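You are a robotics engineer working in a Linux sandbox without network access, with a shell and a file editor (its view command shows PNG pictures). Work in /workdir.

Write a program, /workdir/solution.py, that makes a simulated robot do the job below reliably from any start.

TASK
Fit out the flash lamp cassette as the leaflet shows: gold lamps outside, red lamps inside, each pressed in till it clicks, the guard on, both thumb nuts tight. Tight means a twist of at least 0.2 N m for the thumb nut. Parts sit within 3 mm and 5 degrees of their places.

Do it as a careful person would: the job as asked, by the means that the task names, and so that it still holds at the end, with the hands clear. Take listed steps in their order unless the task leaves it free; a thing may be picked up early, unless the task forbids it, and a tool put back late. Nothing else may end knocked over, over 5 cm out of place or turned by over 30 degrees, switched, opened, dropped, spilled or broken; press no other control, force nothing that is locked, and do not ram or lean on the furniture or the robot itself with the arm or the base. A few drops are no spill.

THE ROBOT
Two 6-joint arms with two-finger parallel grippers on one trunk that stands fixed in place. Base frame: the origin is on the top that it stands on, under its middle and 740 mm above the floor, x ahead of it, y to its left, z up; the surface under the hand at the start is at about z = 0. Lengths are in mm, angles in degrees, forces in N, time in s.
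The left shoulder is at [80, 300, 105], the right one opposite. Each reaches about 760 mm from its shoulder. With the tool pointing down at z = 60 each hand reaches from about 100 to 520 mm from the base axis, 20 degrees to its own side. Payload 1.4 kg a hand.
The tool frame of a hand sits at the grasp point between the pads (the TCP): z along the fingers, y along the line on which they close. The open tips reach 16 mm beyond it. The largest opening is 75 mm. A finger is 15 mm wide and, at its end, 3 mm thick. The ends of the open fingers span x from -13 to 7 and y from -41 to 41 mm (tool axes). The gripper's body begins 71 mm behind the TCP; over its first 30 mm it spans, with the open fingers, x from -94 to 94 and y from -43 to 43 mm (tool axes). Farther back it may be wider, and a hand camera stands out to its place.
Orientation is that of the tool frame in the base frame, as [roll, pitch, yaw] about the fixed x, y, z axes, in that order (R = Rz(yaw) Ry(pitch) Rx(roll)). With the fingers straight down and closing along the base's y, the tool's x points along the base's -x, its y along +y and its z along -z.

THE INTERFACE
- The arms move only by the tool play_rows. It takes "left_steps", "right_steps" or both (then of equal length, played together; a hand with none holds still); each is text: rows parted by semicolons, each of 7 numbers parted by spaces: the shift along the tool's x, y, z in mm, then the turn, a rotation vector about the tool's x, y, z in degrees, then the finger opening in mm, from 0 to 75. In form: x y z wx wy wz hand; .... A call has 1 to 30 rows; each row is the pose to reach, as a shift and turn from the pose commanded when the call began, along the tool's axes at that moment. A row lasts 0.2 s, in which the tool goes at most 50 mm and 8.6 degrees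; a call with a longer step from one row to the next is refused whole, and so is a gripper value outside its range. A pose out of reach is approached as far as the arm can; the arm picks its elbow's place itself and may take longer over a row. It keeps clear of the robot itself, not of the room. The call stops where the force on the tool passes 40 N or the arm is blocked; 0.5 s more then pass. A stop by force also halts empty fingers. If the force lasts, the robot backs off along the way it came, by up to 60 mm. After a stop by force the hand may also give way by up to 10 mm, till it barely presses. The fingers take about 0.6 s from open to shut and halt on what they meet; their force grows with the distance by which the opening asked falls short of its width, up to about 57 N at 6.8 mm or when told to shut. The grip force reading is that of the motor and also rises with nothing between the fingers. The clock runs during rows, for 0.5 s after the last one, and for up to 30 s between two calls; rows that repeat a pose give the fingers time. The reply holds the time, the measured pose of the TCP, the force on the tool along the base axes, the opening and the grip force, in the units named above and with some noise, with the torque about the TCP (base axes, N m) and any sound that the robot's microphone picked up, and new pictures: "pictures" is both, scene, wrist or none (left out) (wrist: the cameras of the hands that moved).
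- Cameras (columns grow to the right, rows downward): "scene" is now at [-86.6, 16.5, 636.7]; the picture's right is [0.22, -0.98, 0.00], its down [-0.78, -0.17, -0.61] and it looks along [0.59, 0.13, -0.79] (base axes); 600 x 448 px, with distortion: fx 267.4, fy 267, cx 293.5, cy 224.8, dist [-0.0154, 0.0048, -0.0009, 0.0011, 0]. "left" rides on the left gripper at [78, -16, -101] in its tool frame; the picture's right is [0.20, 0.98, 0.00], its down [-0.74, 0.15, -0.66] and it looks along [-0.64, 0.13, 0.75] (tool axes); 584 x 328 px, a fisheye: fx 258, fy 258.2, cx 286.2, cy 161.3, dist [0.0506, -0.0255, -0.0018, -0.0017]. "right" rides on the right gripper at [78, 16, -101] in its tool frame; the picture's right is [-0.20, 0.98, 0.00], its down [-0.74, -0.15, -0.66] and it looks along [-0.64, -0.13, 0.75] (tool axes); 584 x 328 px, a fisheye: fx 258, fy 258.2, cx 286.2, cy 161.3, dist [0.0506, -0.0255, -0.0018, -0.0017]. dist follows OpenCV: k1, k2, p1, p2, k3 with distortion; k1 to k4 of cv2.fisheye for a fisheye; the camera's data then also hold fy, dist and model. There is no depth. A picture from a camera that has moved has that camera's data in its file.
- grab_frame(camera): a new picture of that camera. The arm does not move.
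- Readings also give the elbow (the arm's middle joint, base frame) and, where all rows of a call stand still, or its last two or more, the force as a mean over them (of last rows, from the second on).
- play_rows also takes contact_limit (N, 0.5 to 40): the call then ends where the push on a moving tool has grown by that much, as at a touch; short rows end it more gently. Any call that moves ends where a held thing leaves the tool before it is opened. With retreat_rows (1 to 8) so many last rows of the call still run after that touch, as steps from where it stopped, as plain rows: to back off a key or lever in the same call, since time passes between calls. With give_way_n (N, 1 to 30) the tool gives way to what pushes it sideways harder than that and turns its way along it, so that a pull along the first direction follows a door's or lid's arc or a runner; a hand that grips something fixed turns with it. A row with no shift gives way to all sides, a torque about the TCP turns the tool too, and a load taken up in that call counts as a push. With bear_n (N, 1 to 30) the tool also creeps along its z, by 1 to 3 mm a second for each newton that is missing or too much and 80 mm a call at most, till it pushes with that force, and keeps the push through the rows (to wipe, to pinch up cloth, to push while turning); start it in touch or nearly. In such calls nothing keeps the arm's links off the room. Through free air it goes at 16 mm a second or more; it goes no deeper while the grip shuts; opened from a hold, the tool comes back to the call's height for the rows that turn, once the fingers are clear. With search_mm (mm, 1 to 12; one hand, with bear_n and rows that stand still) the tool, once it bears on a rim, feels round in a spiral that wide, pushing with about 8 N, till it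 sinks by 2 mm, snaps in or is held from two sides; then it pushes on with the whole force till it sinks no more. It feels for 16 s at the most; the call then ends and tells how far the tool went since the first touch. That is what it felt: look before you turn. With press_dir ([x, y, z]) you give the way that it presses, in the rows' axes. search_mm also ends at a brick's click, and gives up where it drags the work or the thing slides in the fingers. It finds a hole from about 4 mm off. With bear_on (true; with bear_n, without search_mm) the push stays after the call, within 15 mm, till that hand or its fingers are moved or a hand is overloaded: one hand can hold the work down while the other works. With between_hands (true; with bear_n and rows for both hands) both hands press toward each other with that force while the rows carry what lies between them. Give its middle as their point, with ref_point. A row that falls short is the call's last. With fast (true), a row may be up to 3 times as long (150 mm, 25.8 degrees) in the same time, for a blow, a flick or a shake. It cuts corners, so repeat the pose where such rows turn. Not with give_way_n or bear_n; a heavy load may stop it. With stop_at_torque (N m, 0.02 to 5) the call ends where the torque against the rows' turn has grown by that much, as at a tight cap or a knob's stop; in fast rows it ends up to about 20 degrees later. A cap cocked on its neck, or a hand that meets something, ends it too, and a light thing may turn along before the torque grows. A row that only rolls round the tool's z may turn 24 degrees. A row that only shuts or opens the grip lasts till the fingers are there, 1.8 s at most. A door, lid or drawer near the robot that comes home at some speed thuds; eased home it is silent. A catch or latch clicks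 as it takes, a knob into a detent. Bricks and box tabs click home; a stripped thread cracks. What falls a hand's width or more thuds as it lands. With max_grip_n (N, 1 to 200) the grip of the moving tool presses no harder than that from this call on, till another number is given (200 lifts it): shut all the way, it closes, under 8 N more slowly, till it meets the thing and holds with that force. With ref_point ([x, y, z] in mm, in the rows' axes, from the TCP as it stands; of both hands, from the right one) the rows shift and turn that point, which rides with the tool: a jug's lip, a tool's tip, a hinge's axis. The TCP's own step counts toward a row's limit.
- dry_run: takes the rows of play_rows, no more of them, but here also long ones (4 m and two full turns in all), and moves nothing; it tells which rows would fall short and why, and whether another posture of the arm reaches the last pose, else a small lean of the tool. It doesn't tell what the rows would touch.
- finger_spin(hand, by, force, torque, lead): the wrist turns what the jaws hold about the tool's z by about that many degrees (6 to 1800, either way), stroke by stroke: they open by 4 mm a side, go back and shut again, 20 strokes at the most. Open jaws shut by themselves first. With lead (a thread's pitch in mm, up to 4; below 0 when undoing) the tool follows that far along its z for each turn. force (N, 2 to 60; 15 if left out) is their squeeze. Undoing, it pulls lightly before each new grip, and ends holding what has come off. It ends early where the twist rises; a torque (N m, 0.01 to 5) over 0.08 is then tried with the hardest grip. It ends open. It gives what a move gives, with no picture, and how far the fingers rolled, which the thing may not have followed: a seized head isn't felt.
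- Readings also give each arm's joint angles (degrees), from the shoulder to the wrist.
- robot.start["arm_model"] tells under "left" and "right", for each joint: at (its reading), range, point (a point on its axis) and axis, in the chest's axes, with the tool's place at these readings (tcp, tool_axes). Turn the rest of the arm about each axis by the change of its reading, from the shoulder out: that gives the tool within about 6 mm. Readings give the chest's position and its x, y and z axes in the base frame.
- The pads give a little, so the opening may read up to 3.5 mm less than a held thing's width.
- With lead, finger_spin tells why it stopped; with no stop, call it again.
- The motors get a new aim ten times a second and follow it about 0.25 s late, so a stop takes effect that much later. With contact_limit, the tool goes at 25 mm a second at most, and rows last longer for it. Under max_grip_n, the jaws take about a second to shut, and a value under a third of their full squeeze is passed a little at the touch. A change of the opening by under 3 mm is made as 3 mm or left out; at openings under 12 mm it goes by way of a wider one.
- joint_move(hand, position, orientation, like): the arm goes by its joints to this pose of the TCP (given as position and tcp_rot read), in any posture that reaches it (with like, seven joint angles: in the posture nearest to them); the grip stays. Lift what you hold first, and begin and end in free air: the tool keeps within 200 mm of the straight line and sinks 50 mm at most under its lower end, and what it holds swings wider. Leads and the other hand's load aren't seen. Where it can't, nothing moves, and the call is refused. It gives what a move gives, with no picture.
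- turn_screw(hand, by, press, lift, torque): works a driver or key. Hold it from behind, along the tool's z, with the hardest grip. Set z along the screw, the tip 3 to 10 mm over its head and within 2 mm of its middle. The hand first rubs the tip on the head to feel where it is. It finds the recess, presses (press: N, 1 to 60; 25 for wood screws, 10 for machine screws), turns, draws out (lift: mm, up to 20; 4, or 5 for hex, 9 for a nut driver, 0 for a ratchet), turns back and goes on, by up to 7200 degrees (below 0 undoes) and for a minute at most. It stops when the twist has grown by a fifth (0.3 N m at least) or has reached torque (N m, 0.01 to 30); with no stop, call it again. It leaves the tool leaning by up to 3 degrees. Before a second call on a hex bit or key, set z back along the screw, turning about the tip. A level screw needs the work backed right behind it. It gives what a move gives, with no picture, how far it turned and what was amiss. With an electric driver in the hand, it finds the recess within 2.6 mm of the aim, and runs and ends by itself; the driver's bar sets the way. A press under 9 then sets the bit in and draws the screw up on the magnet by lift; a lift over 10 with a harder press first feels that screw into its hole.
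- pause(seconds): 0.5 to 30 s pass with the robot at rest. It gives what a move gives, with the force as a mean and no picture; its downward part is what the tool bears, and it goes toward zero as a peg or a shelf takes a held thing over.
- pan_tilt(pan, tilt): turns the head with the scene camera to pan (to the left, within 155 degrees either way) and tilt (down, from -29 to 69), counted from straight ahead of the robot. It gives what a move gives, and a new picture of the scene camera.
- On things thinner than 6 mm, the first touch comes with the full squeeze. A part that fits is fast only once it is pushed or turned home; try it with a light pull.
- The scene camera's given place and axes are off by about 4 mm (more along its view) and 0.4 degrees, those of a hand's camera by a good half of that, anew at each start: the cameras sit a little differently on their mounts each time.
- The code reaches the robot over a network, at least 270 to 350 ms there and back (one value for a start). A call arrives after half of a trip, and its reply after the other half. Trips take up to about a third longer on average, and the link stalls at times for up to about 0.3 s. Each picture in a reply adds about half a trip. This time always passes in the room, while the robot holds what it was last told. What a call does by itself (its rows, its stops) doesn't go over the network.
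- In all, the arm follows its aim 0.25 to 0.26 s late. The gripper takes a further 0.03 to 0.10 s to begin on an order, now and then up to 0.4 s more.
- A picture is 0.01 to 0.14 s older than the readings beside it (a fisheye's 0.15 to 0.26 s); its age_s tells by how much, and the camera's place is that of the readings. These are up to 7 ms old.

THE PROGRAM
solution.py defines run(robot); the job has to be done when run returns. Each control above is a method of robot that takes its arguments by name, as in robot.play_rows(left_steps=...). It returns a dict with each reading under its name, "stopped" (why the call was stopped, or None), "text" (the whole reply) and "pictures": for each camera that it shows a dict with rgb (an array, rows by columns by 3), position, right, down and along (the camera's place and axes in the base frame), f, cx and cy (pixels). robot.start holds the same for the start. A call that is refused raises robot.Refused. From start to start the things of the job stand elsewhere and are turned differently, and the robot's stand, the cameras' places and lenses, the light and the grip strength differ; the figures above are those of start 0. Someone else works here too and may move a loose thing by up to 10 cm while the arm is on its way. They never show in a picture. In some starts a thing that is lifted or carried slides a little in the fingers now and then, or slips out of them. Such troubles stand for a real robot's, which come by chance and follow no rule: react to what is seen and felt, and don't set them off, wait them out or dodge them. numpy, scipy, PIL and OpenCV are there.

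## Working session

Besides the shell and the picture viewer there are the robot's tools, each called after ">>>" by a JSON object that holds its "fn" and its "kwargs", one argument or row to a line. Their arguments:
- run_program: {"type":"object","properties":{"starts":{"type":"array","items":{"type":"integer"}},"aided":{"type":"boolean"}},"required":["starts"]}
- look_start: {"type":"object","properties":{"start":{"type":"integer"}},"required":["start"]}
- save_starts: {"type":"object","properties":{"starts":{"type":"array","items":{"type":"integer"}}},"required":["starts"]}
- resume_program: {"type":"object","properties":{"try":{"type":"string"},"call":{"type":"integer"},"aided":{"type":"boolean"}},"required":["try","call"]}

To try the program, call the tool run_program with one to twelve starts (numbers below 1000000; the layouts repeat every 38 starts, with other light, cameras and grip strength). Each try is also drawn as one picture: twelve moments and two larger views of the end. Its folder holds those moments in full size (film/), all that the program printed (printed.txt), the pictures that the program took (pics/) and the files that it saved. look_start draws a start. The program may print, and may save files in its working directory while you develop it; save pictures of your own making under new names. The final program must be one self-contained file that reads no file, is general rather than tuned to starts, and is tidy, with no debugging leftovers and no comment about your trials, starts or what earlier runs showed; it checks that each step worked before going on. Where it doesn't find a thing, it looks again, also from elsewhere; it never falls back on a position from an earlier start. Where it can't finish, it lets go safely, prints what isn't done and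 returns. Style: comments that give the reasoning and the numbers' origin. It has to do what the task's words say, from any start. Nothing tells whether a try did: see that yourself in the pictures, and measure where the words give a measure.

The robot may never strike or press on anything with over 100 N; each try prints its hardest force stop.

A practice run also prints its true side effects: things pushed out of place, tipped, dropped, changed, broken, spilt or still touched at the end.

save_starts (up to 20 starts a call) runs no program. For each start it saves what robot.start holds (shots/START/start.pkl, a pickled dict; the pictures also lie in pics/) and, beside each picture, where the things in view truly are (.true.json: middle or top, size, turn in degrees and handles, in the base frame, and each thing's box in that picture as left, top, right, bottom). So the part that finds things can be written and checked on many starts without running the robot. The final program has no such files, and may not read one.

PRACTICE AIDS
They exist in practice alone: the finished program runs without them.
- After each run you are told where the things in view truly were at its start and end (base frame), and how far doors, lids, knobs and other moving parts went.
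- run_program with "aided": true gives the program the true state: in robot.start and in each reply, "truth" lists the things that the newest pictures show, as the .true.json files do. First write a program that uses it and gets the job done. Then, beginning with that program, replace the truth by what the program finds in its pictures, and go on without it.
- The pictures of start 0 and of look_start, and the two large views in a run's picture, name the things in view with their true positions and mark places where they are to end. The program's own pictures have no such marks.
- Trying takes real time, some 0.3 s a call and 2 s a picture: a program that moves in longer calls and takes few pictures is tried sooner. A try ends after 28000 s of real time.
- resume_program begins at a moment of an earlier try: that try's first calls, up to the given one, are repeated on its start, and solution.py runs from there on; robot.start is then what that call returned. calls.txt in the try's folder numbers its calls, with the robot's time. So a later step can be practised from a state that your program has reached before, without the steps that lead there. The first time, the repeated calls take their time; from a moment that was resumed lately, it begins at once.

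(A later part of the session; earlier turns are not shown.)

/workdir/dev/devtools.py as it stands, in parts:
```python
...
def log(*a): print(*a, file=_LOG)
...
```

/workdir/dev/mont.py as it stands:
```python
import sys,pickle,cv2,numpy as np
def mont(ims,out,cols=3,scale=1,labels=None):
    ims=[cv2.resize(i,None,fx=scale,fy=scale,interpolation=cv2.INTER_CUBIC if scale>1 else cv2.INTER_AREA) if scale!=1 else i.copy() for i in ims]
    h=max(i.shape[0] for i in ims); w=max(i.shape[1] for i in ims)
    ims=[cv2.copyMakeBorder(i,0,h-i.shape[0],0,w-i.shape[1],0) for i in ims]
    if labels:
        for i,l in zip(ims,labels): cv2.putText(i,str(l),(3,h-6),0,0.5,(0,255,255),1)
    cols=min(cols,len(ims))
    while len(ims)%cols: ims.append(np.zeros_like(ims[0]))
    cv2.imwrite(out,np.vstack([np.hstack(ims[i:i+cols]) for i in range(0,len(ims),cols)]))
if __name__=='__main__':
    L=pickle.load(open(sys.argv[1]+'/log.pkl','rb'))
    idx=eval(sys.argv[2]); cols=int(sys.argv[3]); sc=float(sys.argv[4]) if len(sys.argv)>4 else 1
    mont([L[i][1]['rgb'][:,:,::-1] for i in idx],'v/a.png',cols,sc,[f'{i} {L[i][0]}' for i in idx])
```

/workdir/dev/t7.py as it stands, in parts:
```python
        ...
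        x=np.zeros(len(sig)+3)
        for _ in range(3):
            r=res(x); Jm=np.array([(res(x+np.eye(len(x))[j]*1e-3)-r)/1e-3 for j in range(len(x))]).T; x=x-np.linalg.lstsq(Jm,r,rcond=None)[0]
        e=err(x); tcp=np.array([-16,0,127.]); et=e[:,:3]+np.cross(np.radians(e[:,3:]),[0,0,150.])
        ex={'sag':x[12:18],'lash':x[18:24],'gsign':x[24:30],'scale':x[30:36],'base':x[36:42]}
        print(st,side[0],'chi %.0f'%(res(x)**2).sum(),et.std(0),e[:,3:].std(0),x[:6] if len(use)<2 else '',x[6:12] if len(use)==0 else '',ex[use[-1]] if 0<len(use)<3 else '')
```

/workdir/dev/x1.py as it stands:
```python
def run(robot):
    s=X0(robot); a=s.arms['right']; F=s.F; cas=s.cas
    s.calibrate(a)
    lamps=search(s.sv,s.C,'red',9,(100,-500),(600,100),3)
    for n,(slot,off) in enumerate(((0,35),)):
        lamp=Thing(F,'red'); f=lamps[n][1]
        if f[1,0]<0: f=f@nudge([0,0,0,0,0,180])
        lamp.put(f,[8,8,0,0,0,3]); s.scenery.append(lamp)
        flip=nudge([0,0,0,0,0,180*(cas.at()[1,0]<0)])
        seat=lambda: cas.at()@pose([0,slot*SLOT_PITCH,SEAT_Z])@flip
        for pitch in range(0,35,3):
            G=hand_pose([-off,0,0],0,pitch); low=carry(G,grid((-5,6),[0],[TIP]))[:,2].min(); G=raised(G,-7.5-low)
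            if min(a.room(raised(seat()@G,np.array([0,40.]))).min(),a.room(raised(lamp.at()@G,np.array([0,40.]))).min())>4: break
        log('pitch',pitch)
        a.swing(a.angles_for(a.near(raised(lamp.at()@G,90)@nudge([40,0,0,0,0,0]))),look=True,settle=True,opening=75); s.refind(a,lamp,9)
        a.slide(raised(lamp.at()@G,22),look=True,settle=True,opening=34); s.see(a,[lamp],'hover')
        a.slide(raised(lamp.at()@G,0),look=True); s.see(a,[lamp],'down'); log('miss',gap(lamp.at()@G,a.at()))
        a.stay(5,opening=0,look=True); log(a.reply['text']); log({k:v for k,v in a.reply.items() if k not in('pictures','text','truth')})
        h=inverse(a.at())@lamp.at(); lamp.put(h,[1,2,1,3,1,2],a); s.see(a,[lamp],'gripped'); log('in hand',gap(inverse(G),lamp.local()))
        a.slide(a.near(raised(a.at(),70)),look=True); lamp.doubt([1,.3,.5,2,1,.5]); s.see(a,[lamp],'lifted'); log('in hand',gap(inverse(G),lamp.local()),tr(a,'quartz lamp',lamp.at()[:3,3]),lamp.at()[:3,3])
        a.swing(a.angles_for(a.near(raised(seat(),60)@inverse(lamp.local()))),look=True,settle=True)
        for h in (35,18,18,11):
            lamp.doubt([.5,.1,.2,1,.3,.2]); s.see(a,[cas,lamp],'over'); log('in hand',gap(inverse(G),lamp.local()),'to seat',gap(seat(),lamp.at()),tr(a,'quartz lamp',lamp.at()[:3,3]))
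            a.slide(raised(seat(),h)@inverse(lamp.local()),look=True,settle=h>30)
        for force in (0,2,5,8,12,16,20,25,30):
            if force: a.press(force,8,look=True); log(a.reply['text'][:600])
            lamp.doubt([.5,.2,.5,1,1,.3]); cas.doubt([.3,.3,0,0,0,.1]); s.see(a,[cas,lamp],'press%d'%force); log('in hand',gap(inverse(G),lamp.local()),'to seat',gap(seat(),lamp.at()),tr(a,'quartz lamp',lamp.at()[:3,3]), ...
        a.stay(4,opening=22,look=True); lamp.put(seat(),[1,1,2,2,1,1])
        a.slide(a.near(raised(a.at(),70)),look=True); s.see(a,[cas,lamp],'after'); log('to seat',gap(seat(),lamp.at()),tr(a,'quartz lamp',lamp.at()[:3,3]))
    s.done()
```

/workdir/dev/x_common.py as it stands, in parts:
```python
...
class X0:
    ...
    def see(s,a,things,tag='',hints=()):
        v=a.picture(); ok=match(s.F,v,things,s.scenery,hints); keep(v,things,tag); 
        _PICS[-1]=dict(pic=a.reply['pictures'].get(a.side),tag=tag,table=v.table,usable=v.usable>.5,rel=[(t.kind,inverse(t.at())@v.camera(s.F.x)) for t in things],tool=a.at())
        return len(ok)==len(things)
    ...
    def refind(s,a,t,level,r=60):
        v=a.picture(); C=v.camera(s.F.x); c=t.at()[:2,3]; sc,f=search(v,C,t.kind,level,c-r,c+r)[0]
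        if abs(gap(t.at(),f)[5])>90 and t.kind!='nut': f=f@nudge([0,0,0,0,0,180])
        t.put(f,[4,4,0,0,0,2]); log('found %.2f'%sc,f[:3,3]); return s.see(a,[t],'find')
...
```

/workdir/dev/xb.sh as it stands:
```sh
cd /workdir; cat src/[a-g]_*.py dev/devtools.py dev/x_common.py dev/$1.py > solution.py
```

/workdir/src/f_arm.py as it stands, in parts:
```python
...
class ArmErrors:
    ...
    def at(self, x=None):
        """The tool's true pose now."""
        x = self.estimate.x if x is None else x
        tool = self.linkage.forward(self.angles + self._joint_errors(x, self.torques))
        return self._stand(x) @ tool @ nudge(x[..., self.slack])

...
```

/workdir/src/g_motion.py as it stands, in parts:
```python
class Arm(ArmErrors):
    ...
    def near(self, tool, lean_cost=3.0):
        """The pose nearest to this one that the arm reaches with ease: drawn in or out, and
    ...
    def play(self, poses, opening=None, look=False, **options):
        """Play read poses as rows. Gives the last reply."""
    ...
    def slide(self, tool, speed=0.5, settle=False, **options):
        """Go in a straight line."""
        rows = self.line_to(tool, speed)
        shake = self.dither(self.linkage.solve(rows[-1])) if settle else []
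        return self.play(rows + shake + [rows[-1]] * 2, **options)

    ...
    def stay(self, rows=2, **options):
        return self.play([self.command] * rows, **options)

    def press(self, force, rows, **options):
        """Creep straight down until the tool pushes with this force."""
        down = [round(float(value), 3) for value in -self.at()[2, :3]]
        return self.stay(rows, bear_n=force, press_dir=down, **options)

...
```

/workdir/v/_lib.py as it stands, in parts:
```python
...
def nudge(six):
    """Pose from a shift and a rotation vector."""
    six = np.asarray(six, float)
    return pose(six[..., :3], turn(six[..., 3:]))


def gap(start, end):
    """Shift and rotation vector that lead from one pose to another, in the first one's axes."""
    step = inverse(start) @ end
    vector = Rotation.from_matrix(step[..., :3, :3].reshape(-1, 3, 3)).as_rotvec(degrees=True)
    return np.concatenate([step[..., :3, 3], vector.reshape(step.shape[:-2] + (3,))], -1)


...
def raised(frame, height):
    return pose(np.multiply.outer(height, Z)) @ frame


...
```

```bash
cd /workdir && cut -c1-420 runs/009_start2/log.txt | head -60; cat > dev/km.py <<'E'
import sys,cv2
sys.path.insert(0,'/workdir/dev')
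from mont import mont
idx=eval(sys.argv[2]); cols=int(sys.argv[3]) if len(sys.argv)>3 else 3; sc=float(sys.argv[4]) if len(sys.argv)>4 else .5
import glob
d=sorted(glob.glob('/workdir/runs/'+sys.argv[1]+'*'))[0]
mont([i for i in (cv2.imread(d+'/k%03d.jpg'%i) for i in idx) if i is not None],'/workdir/v/a.png',cols,sc)
E
python3 dev/km.py 009 "range(12)"
```

```text
  [   4.6] r 18 [335.7 -25.1 199.4] F [-0.1 -1.  -1.2] w 75.1 g 0   
  pic 000 lock cass 0.88/301
  [   9.9] r 18 [358.8  -4.6 150.3] F [-1.  -1.6 -1. ] w 75.1 g 0   
  pic 001 cal cass 0.88/356
  [  15.8] r 24 [372.5   9.4 129.6] F [-2.7 -3.  -1.4] w 75.1 g 0   
  pic 002 cal cass 0.86/291
offsets [ 0.1  0.  -1.  -1.3  1.1  1.4] stand [-0.1 -0.2  0.3 -0.3 -0.3 -0. ] mount [-1.  -0.6  0.3 -0.1 -0.  -0.3]
pitch 15
  [  20.5] r 18 [ 195.5 -201.1   97.3] F [-0.1 -0.7  0.1] w 75.1 g 0   
found 0.90 [ 196. -116.    9.]
  pic 003 find red 0.92/145
  [  24.6] r 15 [ 197.5 -154.7   41.1] F [ 0.1 -0.3  0.5] w 34.0 g 0   
  pic 004 hover red 0.00/164
  [  26.4] r  4 [ 197.2 -154.2   19.3] F [ 0.2 -0.2  1.4] w 34.0 g 0   
  pic 005 down red 0.00/175
miss [-1.4 -0.2 -0.4  0.1 -0.1 -0.3]
  [  28.6] r  5 [ 197.8 -155.3   18.9] F [-0.7 -0.1  0.3] w 0.0 g 39   
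time: 28.6
left_position: [397.7, 297.0, 102.5]
left_tcp_rot: [-179.8, -1.1, -180.0]
left_force: [0.0, -0.4, 1.1]
left_mean force: [0.11, -0.12, -0.18]
left_torque: [0.01, 0.03, -0.03]
left_gripper_width: 75.1
left_grasp_force: 0.0
left_joint angles: [0.4, 25.6, 0.0, 78.5, 77.0, 89.8, 0.4]
left_elbow: [194.0, 299.1, 343.0]
right_position: [191.2, -162.1, 17.3]
right_tcp_rot: [178.0, 15.1, -87.9]
right_force: [-0.4, 0.5, 0.4]
right_mean force: [-0.72, -0.05, 0.34]
right_torque: [0.02, -0.05, -0.02]
right_gripper_width: 0.0
right_grasp_force: 39.3
right_joint angles: [45.1, -15.5, 0.0, 141.9, 44.7, 77.6, -46.3]
right_elbow: [24.0, -336.2, 359.0]
right joints allow a turn about the tool's z of: [180.0, -70.0]
chest position: [-0.1, -0.1, 105.0]
chest axes: [[1.0, 0.0, 0.0], [0.0, 1.0, 0.0], [0.0, 0.0, 1.0]]
head pan, tilt: [14.7, 57.4]
{'stopped': None, 'time': 28.6, 'left_position': [397.7, 297.0, 102.5], 'left_tcp_rot': [-179.8, -1.1, -180.0], 'left_force': [0.0, -0.4, 1.1], 'left_mean force': [0.11, -0.12, -0.18], 'left_torque': [0.01, 0.03, -0.03], 'left_gripper_width': 75.1, 'left_grasp_force': 0.0, 'left_joint angles': [0.4, 25.6, 0.0, 78.5, 77.0, 89.8, 0.4], 'left_elbow': [194.0, 299.1, 343.0], 'right_position': [191.2, -162.1, 17.3], 'right
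  pic 006 gripped red 0.00/78
in hand [-0.1  0.7 -0.4 -0.   0.1 -0.1]
  [  31.1] r  7 [ 197.1 -156.    87.3] F [-0.3 -0.5 -1.7] w 0.0 g 39   
  pic 007 lifted red 0.00/78
in hand [-0.1  0.7 -0.4 -0.   0.1 -0.1] ([127.0, -166.0, 9.0], 90.0, 0, [0.0, 18.0]) [ 195.5 -121.2   77.3]
  [  35.9] r 19 [429.3  35.5  95.6] F [-1.2 -1.4 -1.2] w 0.0 g 39   
  pic 008 over cass 0.84/169 red 0.00/78
in hand [-0.1  0.7 -0.4 -0.   0.1 -0.1] to seat [-0.8 -2.2 63.1 -1.7 -1.7 -0.5] ([337.0, -203.0, 9.0], -89.0, 0, [0.0, 18.0])
  [  39.6] r 13 [427.7  36.7  70.3] F [-0.6 -0.9  0.1] w 0.0 g 40   
  pic 009 over cass 0.89/219 red 0.01/74
in hand [-0.1  0.7 -0.4 -0.   0.1 -0.1] to seat [-1.4 -1.2 36.3  0.1  0.  -0.1] ([337.0, -203.0, 9.0], -89.0, 0, [0.0, 18.0])
  [  41.5] r  4 [427.3  36.7  47.1] F [2.5 1.8 0.4] w 0.0 g 39   
  pic 010 over cass 0.81/304 red 0.09/80
in hand [-0.1  0.7 -0.4 -0.   0.1 -0.1] to seat [-1.5 -0.8 12.9  0.5  0.4 -0.1] ([337.0, -203.0, 9.0], -89.0, 0, [0.0, 18.0])
  [  43.5] r  4 [426.4  38.   51.7] F [3.  2.6 1. ] w 0.0 g 39   
  pic 011 over cass 0.84/265 red 0.05/79
in hand [-0.1  0.7 -0.4 -0.   0.1 -0.1] to seat [-0.2 -0.3 17.9 -0.4 -0.1 -0.1] ([337.0, -203.0, 9.0], -89.0, 0, [0.0, 18.0])
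  [  45.4] r  4 [426.4  38.3  44.9] F [4.6 4.  0.9] w 0.0 g 40   
  pic 012 press0 cass 0.83/298 red 0.00/70
```

View /workdir/v/a.png

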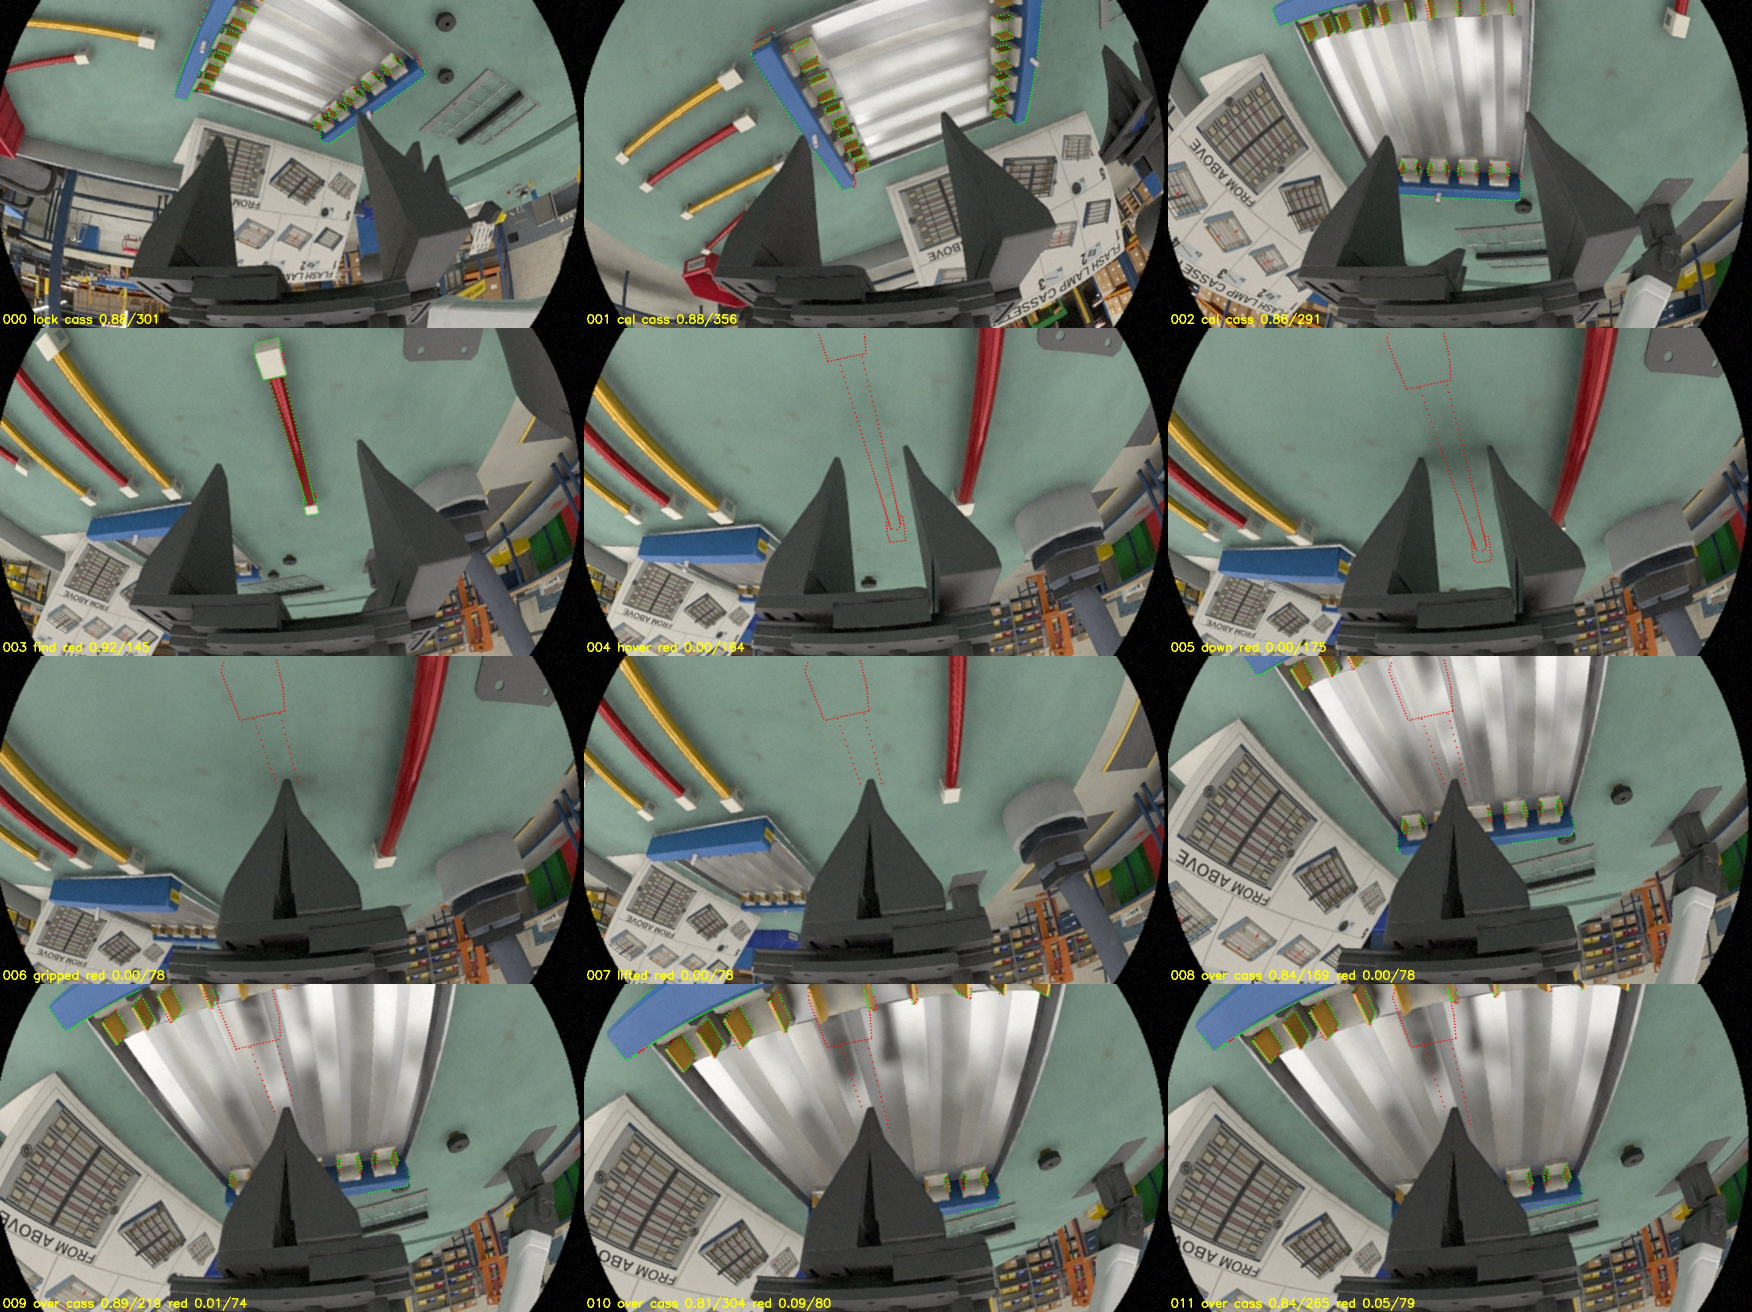

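```bash
cd /workdir && grep -E "^  \[|^[a-z ]*(sound|heard|bear|press)" runs/009_start2/log.txt | tail -14 | cut -c1-250; grep -A3 "bear_n': 8" runs/009_start2/log.txt | cut -c1-400; python3 - <<'E'
p='/workdir/dev/x1.py'; s=open(p).read()
s=s.replace("""        a.slide(raised(lamp.at()@G,22),look=True,settle=True,opening=34); s.see(a,[lamp],'hover')
""","""        for _ in range(3):
            a.slide(raised(lamp.at()@G,22),look=True,settle=True,opening=34)
            if s.see(a,[lamp],'hover'): break
            a.slide(a.near(raised(a.at(),90)@nudge([40,0,0,0,0,0])),look=True,opening=75); s.refind(a,lamp,9,110)
            a.slide(a.near(raised(lamp.at()@G,60)),look=True); s.see(a,[lamp])
""").replace("; log(a.reply['text']); log({k:v for k,v in a.reply.items() if k not in('pictures','text','truth')})","").replace("; log(a.reply['text'][:600])","; log(extra(a.reply))")
s=s.replace("lamps[n][1]","lamps[n+1][1]")
open(p,'w').write(s)
E
cat >> dev/x_common.py <<'E'
def extra(r): return [l for l in r['text'].split('\n') if not l.startswith(('left_','right_','time','chest','head','left joints','right joints','truth'))]
E
bash dev/xb.sh x1; python3 dev/fake.py 2
```

```text
  [  39.6] r 13 [427.7  36.7  70.3] F [-0.6 -0.9  0.1] w 0.0 g 40   
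  [  41.5] r  4 [427.3  36.7  47.1] F [2.5 1.8 0.4] w 0.0 g 39   
  [  43.5] r  4 [426.4  38.   51.7] F [3.  2.6 1. ] w 0.0 g 39   
  [  45.4] r  4 [426.4  38.3  44.9] F [4.6 4.  0.9] w 0.0 g 40   
  [  48.1] r  8 [426.5  38.8  25.6] F [4.8 3.8 2. ] w 0.0 g 39 {'bear_n': 2}  
  [  50.9] r  8 [426.7  38.1  25.8] F [5.  3.8 5.7] w 0.0 g 39 {'bear_n': 5}  
  [  53.7] r  8 [426.   38.6  25.7] F [4.  3.  7.8] w 0.0 g 39 {'bear_n': 8}  
  [  56.5] r  8 [426.   38.   25.4] F [ 1.9  1.3 11. ] w 0.0 g 39 {'bear_n': 12}  
  [  59.2] r  8 [426.1  37.6  25.5] F [ 2.   1.1 15.4] w 0.0 g 40 {'bear_n': 16}  
  [  62.0] r  8 [425.9  37.3  25.3] F [-0.5 -1.6 18. ] w 0.0 g 39 {'bear_n': 20}  
  [  64.7] r  8 [425.8  37.6  24.9] F [-2.5 -3.1 22.3] w 0.0 g 39 {'bear_n': 25}  
  [  67.7] r  8 [425.6  36.9  24.1] F [-4.3 -4.8 27.1] w 0.0 g 39 {'bear_n': 30}  
  [  69.8] r  4 [436.2  36.8  26.8] F [-4.2 -5.8 27.3] w 22.2 g 1   
  [  72.2] r  7 [438.5  37.1  28.6] F [-4.1 -4.   5.1] w 21.8 g 0   
  [  53.7] r  8 [426.   38.6  25.7] F [4.  3.  7.8] w 0.0 g 39 {'bear_n': 8}  
time: 53.7
left_position: [397.7, 297.1, 102.5]
left_tcp_rot: [-179.8, -1.1, -180.0]
ok 33 111.00000000000003
```

>>> {"fn": "run_program", "kwargs": {
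  "starts": [2],
  "aided": true
}}

```text
start 2: the program crashed; ended at 36 s after 9 calls; force stops 0; side effects: none; picture: runs/010_start2/film.png
truly, at the start (base frame, mm): lamp cassette middle [421.0, 67.0, 27.0], turned -90.0 degrees; lamp guard middle [300.0, 484.0, 10.0], turned -74.0 degrees; quartz lamp middle [337.0, -203.0, 9.0], turned -89.0 degrees; quartz lamp middle [189.0, -125.0, 9.0], turned 91.0 degrees; quartz lamp middle [391.0, -221.0, 9.0], turned -87.0 degrees; quartz lamp middle [558.0, -302.0, 9.0], turned 112.0 degrees; quartz lamp middle [472.0, -220.0, 9.0], turned 94.0 degrees; thumb nut middle [253.0, 172.0, 9.0], turned 168.0 degrees; thumb nut middle [307.0, 264.0, 9.0], turned -12.0 degrees; leaflet middle [703.0, 189.0, 133.0], turned -92.0 degrees; terminal block middle [718.0, -450.0, 12.0], turned 91.0 degrees; parts bin middle [719.0, -460.0, 38.0], turned -86.0 degrees
truly, at the end (base frame, mm): lamp cassette middle [421.0, 67.0, 27.0], turned -90.0 degrees; lamp guard middle [300.0, 484.0, 10.0], turned -74.0 degrees; quartz lamp middle [337.0, -203.0, 9.0], turned -89.0 degrees; quartz lamp middle [189.0, -125.0, 9.0], turned 91.0 degrees; quartz lamp middle [390.0, -224.0, 9.0], turned -87.0 degrees; quartz lamp middle [558.0, -302.0, 9.0], turned 112.0 degrees; quartz lamp middle [472.0, -220.0, 9.0], turned 94.0 degrees; thumb nut middle [253.0, 172.0, 9.0], turned 168.0 degrees; thumb nut middle [307.0, 264.0, 9.0], turned -12.0 degrees; leaflet middle [703.0, 189.0, 133.0], turned -92.0 degrees
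Traceback (most recent call last):
  File "solution.py", line 902, in run
    a.slide(raised(seat(),h)@inverse(lamp.local()),look=True,settle=h>30)
    ~~~~~~~^^^^^^^^^^^^^^^^^^^^^^^^^^^^^^^^^^^^^^^^^^^^^^^^^^^^^^^^^^^^^^
  File "solution.py", line 768, in slide
    rows = self.line_to(tool, speed)
  File "solution.py", line 763, in line_to
    goal = self.linkage.forward(self.angles_for(tool))
                                ~~~~~~~~~~~~~~~^^^^^^
  File "solution.py", line 696, in angles_for
    raise Trouble(f"a pose is out of the {self.side} arm's reach")
<run_path>.Trouble: a pose is out of the right arm's reach
```

```bash
cd /workdir && grep -A26 "bear_n': 8" runs/009_start2/log.txt | cut -c1-400 | grep -v "^left"; tail -22 runs/010_start2/log.txt | cut -c1-250; python3 dev/km.py 010 "range(3,9)" 2 .75; cat /workdir/runs/009_start2/calls.txt | tail -5 | cut -c1-300
```

```text
  [  53.7] r  8 [426.   38.6  25.7] F [4.  3.  7.8] w 0.0 g 39 {'bear_n': 8}  
time: 53.7
right_position: [421.8, 31.4, 25.6]
right_tcp_rot: [179.6, 16.3, -88.7]
right_force: [1.8, 0.9, 6.9]
right_mean force: [3.98, 2.98, 7.76]
right_torque: [-0.06, 0.03, 0.06]
right_gripper_width: 0.0
right_grasp_force: 39.4
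right_joint angles: [42.0, 50.2, 0.0, 54.3, 65.0, 77.4
  pic 015 press8 cass 0.68/457 red 0.18/57
in hand [-0.1  0.7 -0.4 -0.   0.1 -0.1] to seat [-0.1  0.1 -7.4 -1.3 -0.8  0.1] ([337.0, -203.0, 9.0], -89.0, 0, [0.0, 18.0]) ([421.0, 67.0, 27.0], -90.0, 0, [0.0, 54.0])
  [  56.5] r  8 [426.   38.   25.4] F [ 1.9  1.3 11. ] w 0.0 g 39 {'bear_n': 12}  
time: 56.5
  pic 001 cal cass 0.86/360
  [  15.8] r 24 [372.8   9.  130.2] F [0.3 0.4 0.4] w 75.1 g 0   
  pic 002 cal cass 0.85/286
offsets [-0.   0.5 -1.5 -1.2  1.   1.4] stand [-0.7 -0.3  0.6 -0.3 -0.4 -0. ] mount [-1.  -0.6  0.3 -0.1 -0.  -0.3]
pitch 15
  [  20.8] r 19 [ 404.  -305.8   97.8] F [ 1.  -0.3  0.8] w 75.1 g 0   
found 0.95 [ 400. -215.    9.]
  pic 003 find red 0.94/140
  [  24.8] r 15 [ 401.2 -251.6   40.7] F [-1.  -0.3  0.2] w 34.0 g 0   
  pic 004 hover red 0.86/163
  [  26.7] r  4 [ 401.8 -252.1   20.8] F [ 0.8 -0.6  1.3] w 34.0 g 0   
  pic 005 down red 0.81/175
miss [-0.7 -1.2 -2.7  0.4 -0.1  0. ]
  [  28.9] r  5 [ 400.6 -252.    20.6] F [-1.2 -0.4  0.1] w 10.7 g 54   
  pic 006 gripped red 0.94/81
in hand [-0.3 -0.5 -1.5 -5.3  0.2  0.3]
  [  31.2] r  7 [ 399.5 -252.1   82.8] F [-0.2 -0.9  0.3] w 0.0 g 40  stopped in row 5 (right hand): the held thing left the tool; the commanded pose is now the measured one 
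  pic 007 lifted red 0.00/75
in hand [-0.3 -0.5 -1.5 -5.3  0.2  0.3] ([390.0, -224.0, 9.0], -87.0, 0, [0.0, 18.0]) [ 398.4 -217.4   71.7]
  [  35.9] r 18 [421.7  25.4  92.8] F [ 0.1 -0.1 -0.8] w 0.0 g 40   
  pic 008 over cass 0.88/225 red 0.04/78
in hand [-0.3 -0.5 -1.5 -5.3  0.2  0.3] to seat [-8.6  5.7 59.1 -3.  -2.7 -0.1] ([337.0, -203.0, 9.0], -89.0, 0, [0.0, 18.0])
19 62.0 s play_rows
20 64.7 s play_rows
21 67.7 s play_rows
22 69.8 s play_rows
23 72.2 s play_rows
```

View /workdir/v/a.png

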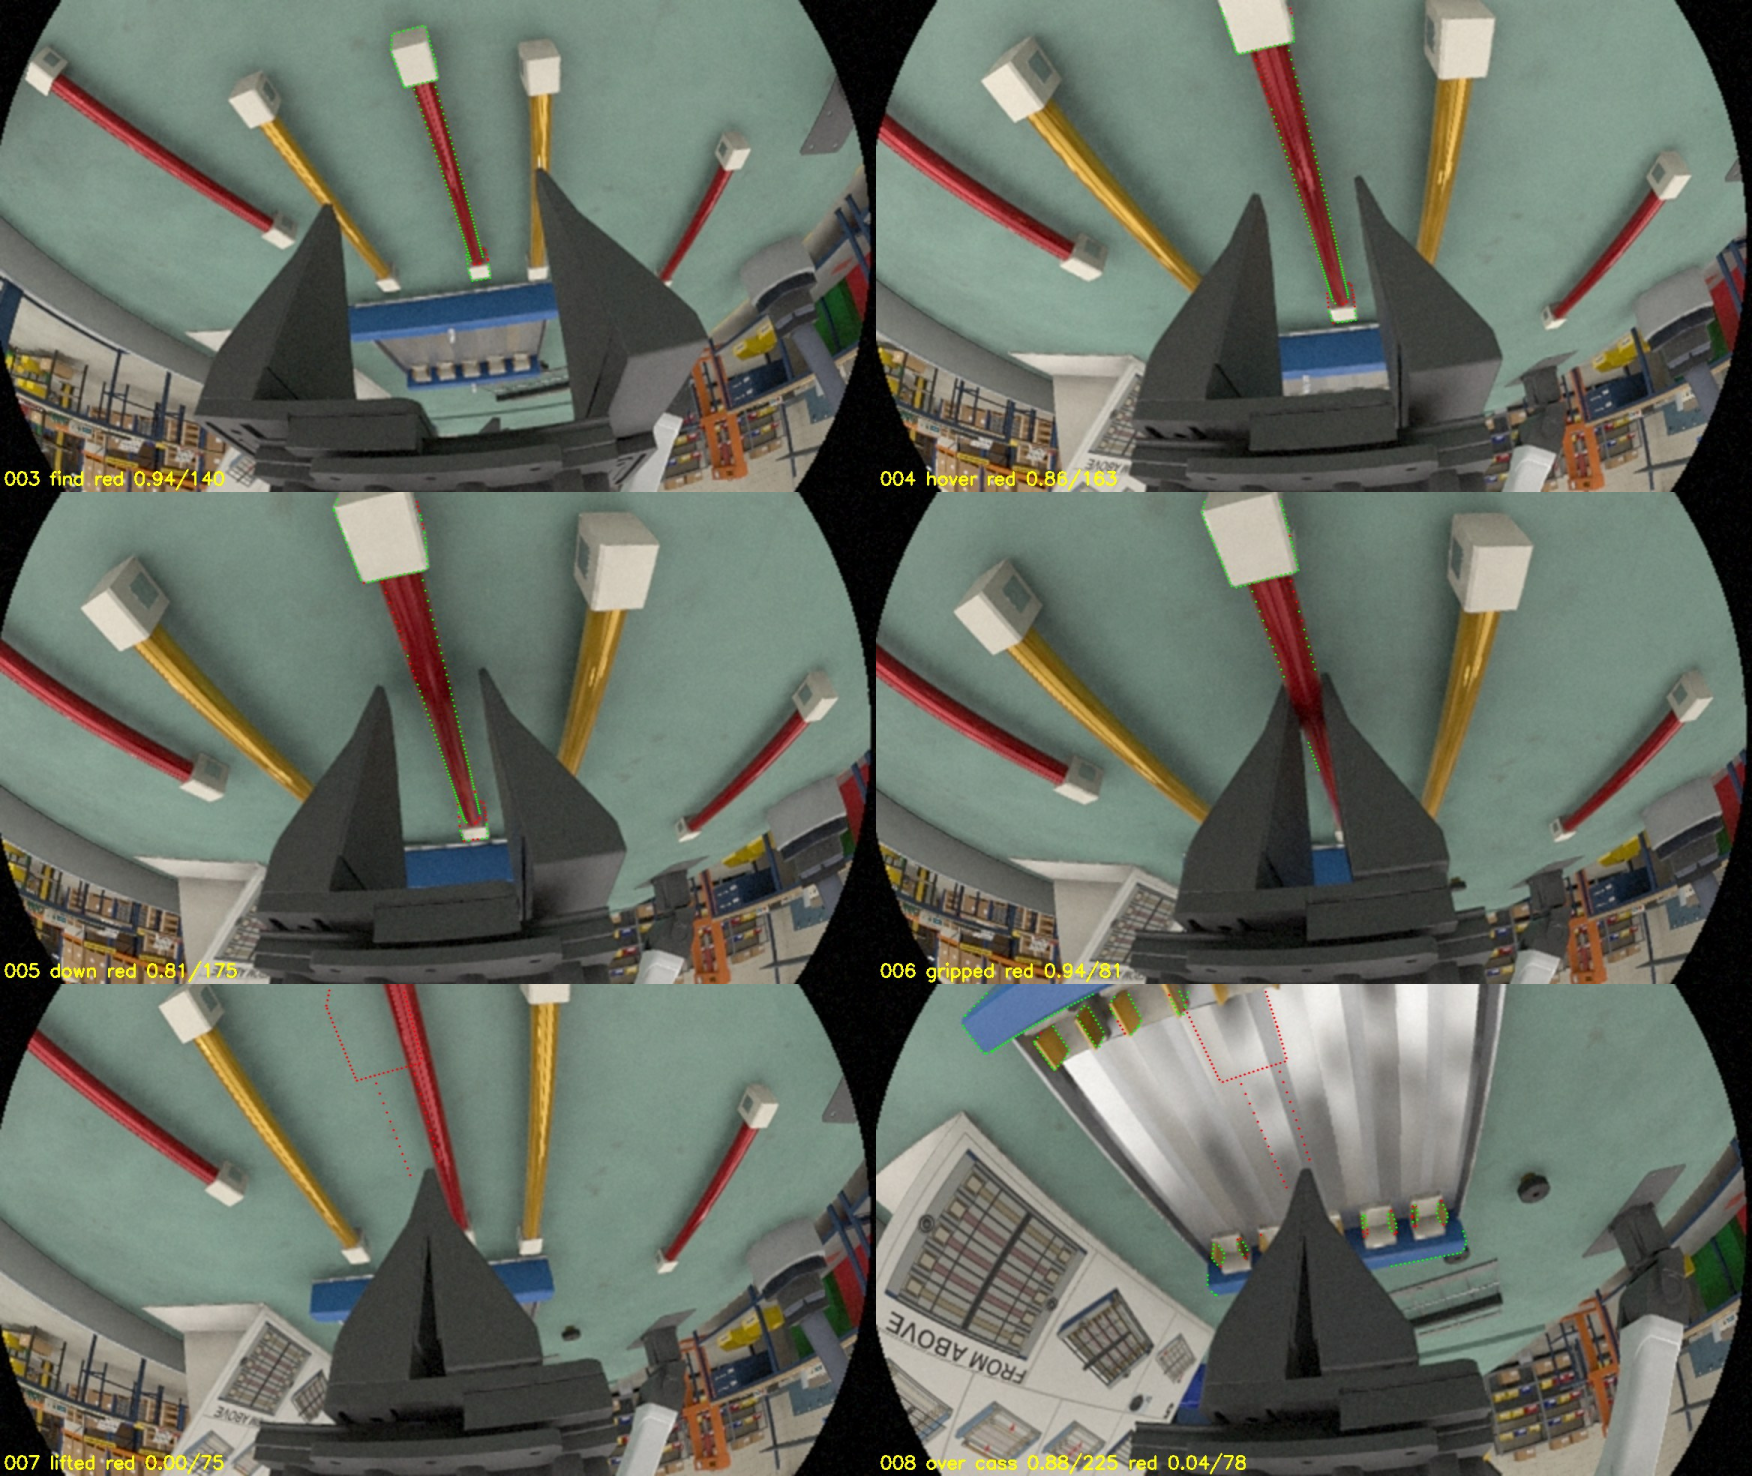

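```bash
cd /workdir && python3 - <<'E'
p='/workdir/dev/x1.py'; s=open(p).read()
s=s.replace("""        a.slide(raised(lamp.at()@G,0),look=True); s.see(a,[lamp],'down'); log('miss',gap(lamp.at()@G,a.at()))
""","""        a.slide(raised(lamp.at()@G,-1.5),look=True); s.see(a,[lamp],'down'); log('miss',gap(lamp.at()@G,a.at()))
        a.press(1,4,look=True); log(extra(a.reply)); s.see(a,[lamp],'down'); log('miss',gap(lamp.at()@G,a.at()))
""").replace("for pitch in range(0,35,3)","for pitch in range(18,35,3)")
s=s.replace("""        a.stay(4,opening=22,look=True)""","""            if any('click' in l for l in extra(a.reply)): break
        for k in range(3): a.play([raised(a.command,8*j) for j in (1,2,2,2)]); log(extra(a.reply))
        a.stay(4,opening=22,look=True)""")
open(p,'w').write(s)
E
bash dev/xb.sh x1; python3 dev/fake.py 2
```

```text
ok 36 110.00000000000001
```

>>> {"fn": "run_program", "kwargs": {
  "starts": [2],
  "aided": true
}}

```text
start 2: the program ran to its end; ended at 78 s after 27 calls; force stops 0; side effects: none; picture: runs/011_start2/film.png
truly, at the start (base frame, mm): lamp cassette middle [421.0, 67.0, 27.0], turned -90.0 degrees; lamp guard middle [300.0, 484.0, 10.0], turned -74.0 degrees; quartz lamp middle [337.0, -203.0, 9.0], turned -89.0 degrees; quartz lamp middle [189.0, -125.0, 9.0], turned 91.0 degrees; quartz lamp middle [391.0, -221.0, 9.0], turned -87.0 degrees; quartz lamp middle [558.0, -302.0, 9.0], turned 112.0 degrees; quartz lamp middle [472.0, -220.0, 9.0], turned 94.0 degrees; thumb nut middle [253.0, 172.0, 9.0], turned 168.0 degrees; thumb nut middle [307.0, 264.0, 9.0], turned -12.0 degrees; leaflet middle [703.0, 189.0, 133.0], turned -92.0 degrees; terminal block middle [718.0, -450.0, 12.0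], turned 91.0 degrees; parts bin middle [719.0, -460.0, 38.0], turned -86.0 degrees
truly, at the end (base frame, mm): lamp cassette middle [421.0, 67.0, 27.0], turned -90.0 degrees; lamp guard middle [300.0, 484.0, 10.0], turned -74.0 degrees; quartz lamp middle [337.0, -203.0, 9.0], turned -89.0 degrees; quartz lamp middle [189.0, -125.0, 9.0], turned 91.0 degrees; quartz lamp middle [421.0, 67.0, 24.0], turned -90.0 degrees; quartz lamp middle [558.0, -302.0, 9.0], turned 112.0 degrees; quartz lamp middle [472.0, -220.0, 9.0], turned 94.0 degrees; thumb nut middle [253.0, 172.0, 9.0], turned 168.0 degrees; thumb nut middle [307.0, 264.0, 9.0], turned -12.0 degrees; leaflet middle [703.0, 189.0, 133.0], turned -92.0 degrees
```

```bash
cd /workdir && tail -n +9 runs/011_start2/log.txt | cut -c1-420; python3 dev/km.py 011 "[7,8,9,11,12,13,14,16,17]" 3 .5
```

```text
  [  20.7] r 19 [ 402.4 -306.2   95. ] F [-0.2 -0.3  0. ] w 75.1 g 0   
found 0.89 [ 400. -215.    9.]
  pic 003 find red 0.93/139
  [  24.7] r 15 [ 401.9 -250.9   41.1] F [-0.6 -0.2  0.1] w 34.0 g 0   
  pic 004 hover red 0.88/160
  [  26.7] r  5 [ 402.5 -251.5   20. ] F [ 0.5 -0.3  1.2] w 34.0 g 0   
  pic 005 down red 0.78/170
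miss [-0.3 -1.3 -1.4  0.   0.1 -0.1]
  [  28.6] r  4 [ 402.4 -251.3   18.7] F [ 0.3 -0.3  2.9] w 34.0 g 0 {'bear_n': 1}  
[]
  pic 006 down red 0.80/172
miss [ 0.2 -1.4 -0.1 -0.1  0.2 -0. ]
  [  30.8] r  5 [ 401.5 -251.2   18.4] F [-1.1 -0.4  1.8] w 11.1 g 54   
  pic 007 gripped red 0.81/85
in hand [-0.2 -0.5  0.9 -4.9 -0.2  0.1]
  [  33.2] r  7 [ 400.4 -251.    81. ] F [-0.4  0.1 -2.4] w 10.7 g 54   
  pic 008 lifted red 0.78/83
in hand [-1.1 -0.1  1.2 -1.6  0.4 -0.1] ([390.0, -221.0, 71.0], -87.0, 1, [62.0, 81.0]) [ 398.4 -217.2   72.5]
  [  37.9] r 18 [424.8  31.3  90.1] F [ 2.5  1.4 -0.6] w 10.7 g 54   
  pic 009 over cass 0.90/186 red 0.37/83
in hand [-1.1 -0.1  1.2 -1.6  0.4 -0.1] to seat [-5.6  1.4 57.7 -0.2  0.2 -0.2] ([419.0, 61.0, 81.0], -90.0, 1, [71.0, 90.0])
  [  41.6] r 13 [428.2  36.1  67.5] F [1.1 0.5 0. ] w 10.7 g 54   
  pic 010 over cass 0.89/203 red 0.35/84
in hand [-1.1 -0.1  1.2 -1.6  0.5 -0.1] to seat [-0.8 -0.9 35.3 -0.2 -0.  -0.3] ([421.0, 66.0, 58.0], -90.0, 1, [49.0, 68.0])
  [  43.5] r  4 [428.3  36.3  48.4] F [ 1.5  1.1 -0.5] w 10.7 g 54   
  pic 011 over cass 0.79/277 red 0.37/83
in hand [-1.1 -0.1  1.2 -1.6  0.5 -0.1] to seat [-0.8 -0.5 16.1 -0.2  0.1  0.1] ([421.0, 66.0, 39.0], -90.0, 1, [30.0, 49.0])
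  [  45.4] r  4 [428.3  36.4  49.7] F [ 0.5  0.8 -1.2] w 10.7 g 54   
  pic 012 over cass 0.77/263 red 0.42/86
in hand [-1.1 -0.1  1.2 -1.6  0.5 -0.1] to seat [-0.7 -0.3 17.6 -0.2  0.1  0.2] ([421.0, 66.0, 41.0], -90.0, 1, [32.0, 50.0])
  [  47.4] r  4 [428.4  37.4  47.8] F [1.6 0.3 0.4] w 10.7 g 54   
  pic 013 press0 cass 0.81/269 red 0.49/85
in hand [-1.1 -0.1  1.2 -1.6  0.5 -0.1] to seat [ 0.4 -0.7 15.9 -0.3 -0.3  0.2] ([421.0, 68.0, 39.0], -90.0, 1, [29.0, 49.0]) ([421.0, 67.0, 27.0], -90.0, 0, [0.0, 54.0])
  [  50.1] r  8 [428.   36.9  34.4] F [4.1 2.7 2.3] w 10.7 g 54 {'bear_n': 2}  
[]
  pic 014 press2 cass 0.66/389 red 0.70/79
in hand [-0.1 -0.   1.3 -3.4 -0.7  0.2] to seat [ 0.8 -0.1  2.9 -2.1 -1.5  0.3] ([421.0, 67.0, 26.0], -90.0, 1, [16.0, 37.0]) ([421.0, 67.0, 27.0], -90.0, 0, [0.0, 54.0])
  [  52.8] r  8 [427.5  36.7  33.5] F [6.  4.2 6. ] w 10.7 g 54 {'bear_n': 5}  
[]
  pic 015 press5 cass 0.66/395 red 0.78/81
in hand [-0.1  0.1  1.5 -5.5 -0.5  0.4] to seat [ 0.8  0.2  2.3 -4.4 -1.5  0.6] ([421.0, 67.0, 25.0], -90.0, 1, [15.0, 35.0]) ([421.0, 67.0, 27.0], -90.0, 0, [0.0, 54.0])
  [  55.5] r  8 [427.3  37.   33.4] F [6.  3.9 8.4] w 10.7 g 54 {'bear_n': 8}  
[]
  pic 016 press8 cass 0.69/401 red 0.70/81
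in hand [-0.   0.1  1.6 -5.9 -0.5  0.4] to seat [ 0.9  0.3  2.4 -5.1 -1.6  0.6] ([421.0, 67.0, 25.0], -90.0, 1, [15.0, 35.0]) ([421.0, 67.0, 27.0], -90.0, 0, [0.0, 54.0])
  [  58.2] r  8 [427.4  37.1  33. ] F [ 5.   3.2 10.7] w 10.7 g 54 {'bear_n': 12}  
[]
  pic 017 press12 cass 0.70/408 red 0.65/74
in hand [ 0.2  0.2  1.7 -6.2 -0.2  0.6] to seat [ 1.2  0.3  2.5 -6.  -1.9  0.7] ([421.0, 67.0, 25.0], -90.0, 1, [15.0, 35.0]) ([421.0, 67.0, 27.0], -90.0, 0, [0.0, 54.0])
  [  60.9] r  8 [426.9  36.7  32.1] F [ 2.6  0.6 13.9] w 10.7 g 54 {'bear_n': 16}  {'heard': 'snap'}
['heard: snap']
  pic 018 press16 cass 0.73/421 red 0.68/76
in hand [ 0.2  0.4  1.9 -6.3  0.2  0.8] to seat [ 0.8  0.7  2.1 -6.5 -1.7  0.8] ([421.0, 67.0, 24.0], -90.0, 0, [15.0, 33.0]) ([421.0, 67.0, 27.0], -90.0, 0, [0.0, 54.0])
  [  63.6] r  8 [426.3  37.3  31.6] F [ 1.  -0.8 17.7] w 10.7 g 54 {'bear_n': 20}  
[]
  pic 019 press20 cass 0.73/424 red 0.62/71
in hand [ 0.4  0.6  2.1 -5.6  0.5  0.9] to seat [ 1.1  1.1  2.3 -6.5 -2.1  1. ] ([421.0, 67.0, 24.0], -90.0, 0, [15.0, 33.0]) ([421.0, 67.0, 27.0], -90.0, 0, [0.0, 54.0])
  [  66.3] r  8 [426.7  37.1  31.6] F [-1.3 -3.5 22. ] w 11.1 g 53 {'bear_n': 25}  
[]
  pic 020 press25 cass 0.74/431 red 0.56/71
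in hand [ 0.8  0.8  2.6 -6.2  0.4  1.1] to seat [ 1.4  1.2  3.1 -7.6 -2.7  1.2] ([421.0, 67.0, 24.0], -90.0, 0, [15.0, 33.0]) ([421.0, 67.0, 27.0], -90.0, 0, [0.0, 54.0])
  [  69.0] r  8 [426.7  37.2  31.2] F [-3.  -5.7 26.6] w 11.1 g 54 {'bear_n': 30}  
[]
  pic 021 press30 cass 0.72/441 red 0.63/67
in hand [ 1.1  1.   3.1 -6.7  0.4  1.4] to seat [ 1.7  1.4  3.4 -8.6 -3.   1.3] ([421.0, 67.0, 24.0], -90.0, 0, [15.0, 33.0]) ([421.0, 67.0, 27.0], -90.0, 0, [0.0, 54.0])
  [  70.9] r  4 [427.   36.9  32.2] F [-8.  -8.7 19.6] w 11.1 g 54   
[]
  [  72.5] r  4 [426.8  37.1  32.3] F [-7.9 -8.6 13.9] w 11.1 g 54   
[]
  [  74.1] r  4 [427.2  37.   33.1] F [-3.9 -5.7 10.1] w 11.1 g 53   
[]
  [  75.7] r  4 [428.4  38.1  27.1] F [-1.5 -2.8 10.7] w 21.8 g 0   
  [  77.9] r  6 [428.8  40.3  61.6] F [-2.3 -2.5 -0.8] w 22.2 g 0   
  pic 022 after cass 0.83/223 red 0.84/124
to seat [-0.7 -0.4  1.3 -1.9  0.2 -0.1] ([421.0, 67.0, 24.0], -90.0, 0, [15.0, 33.0])
```

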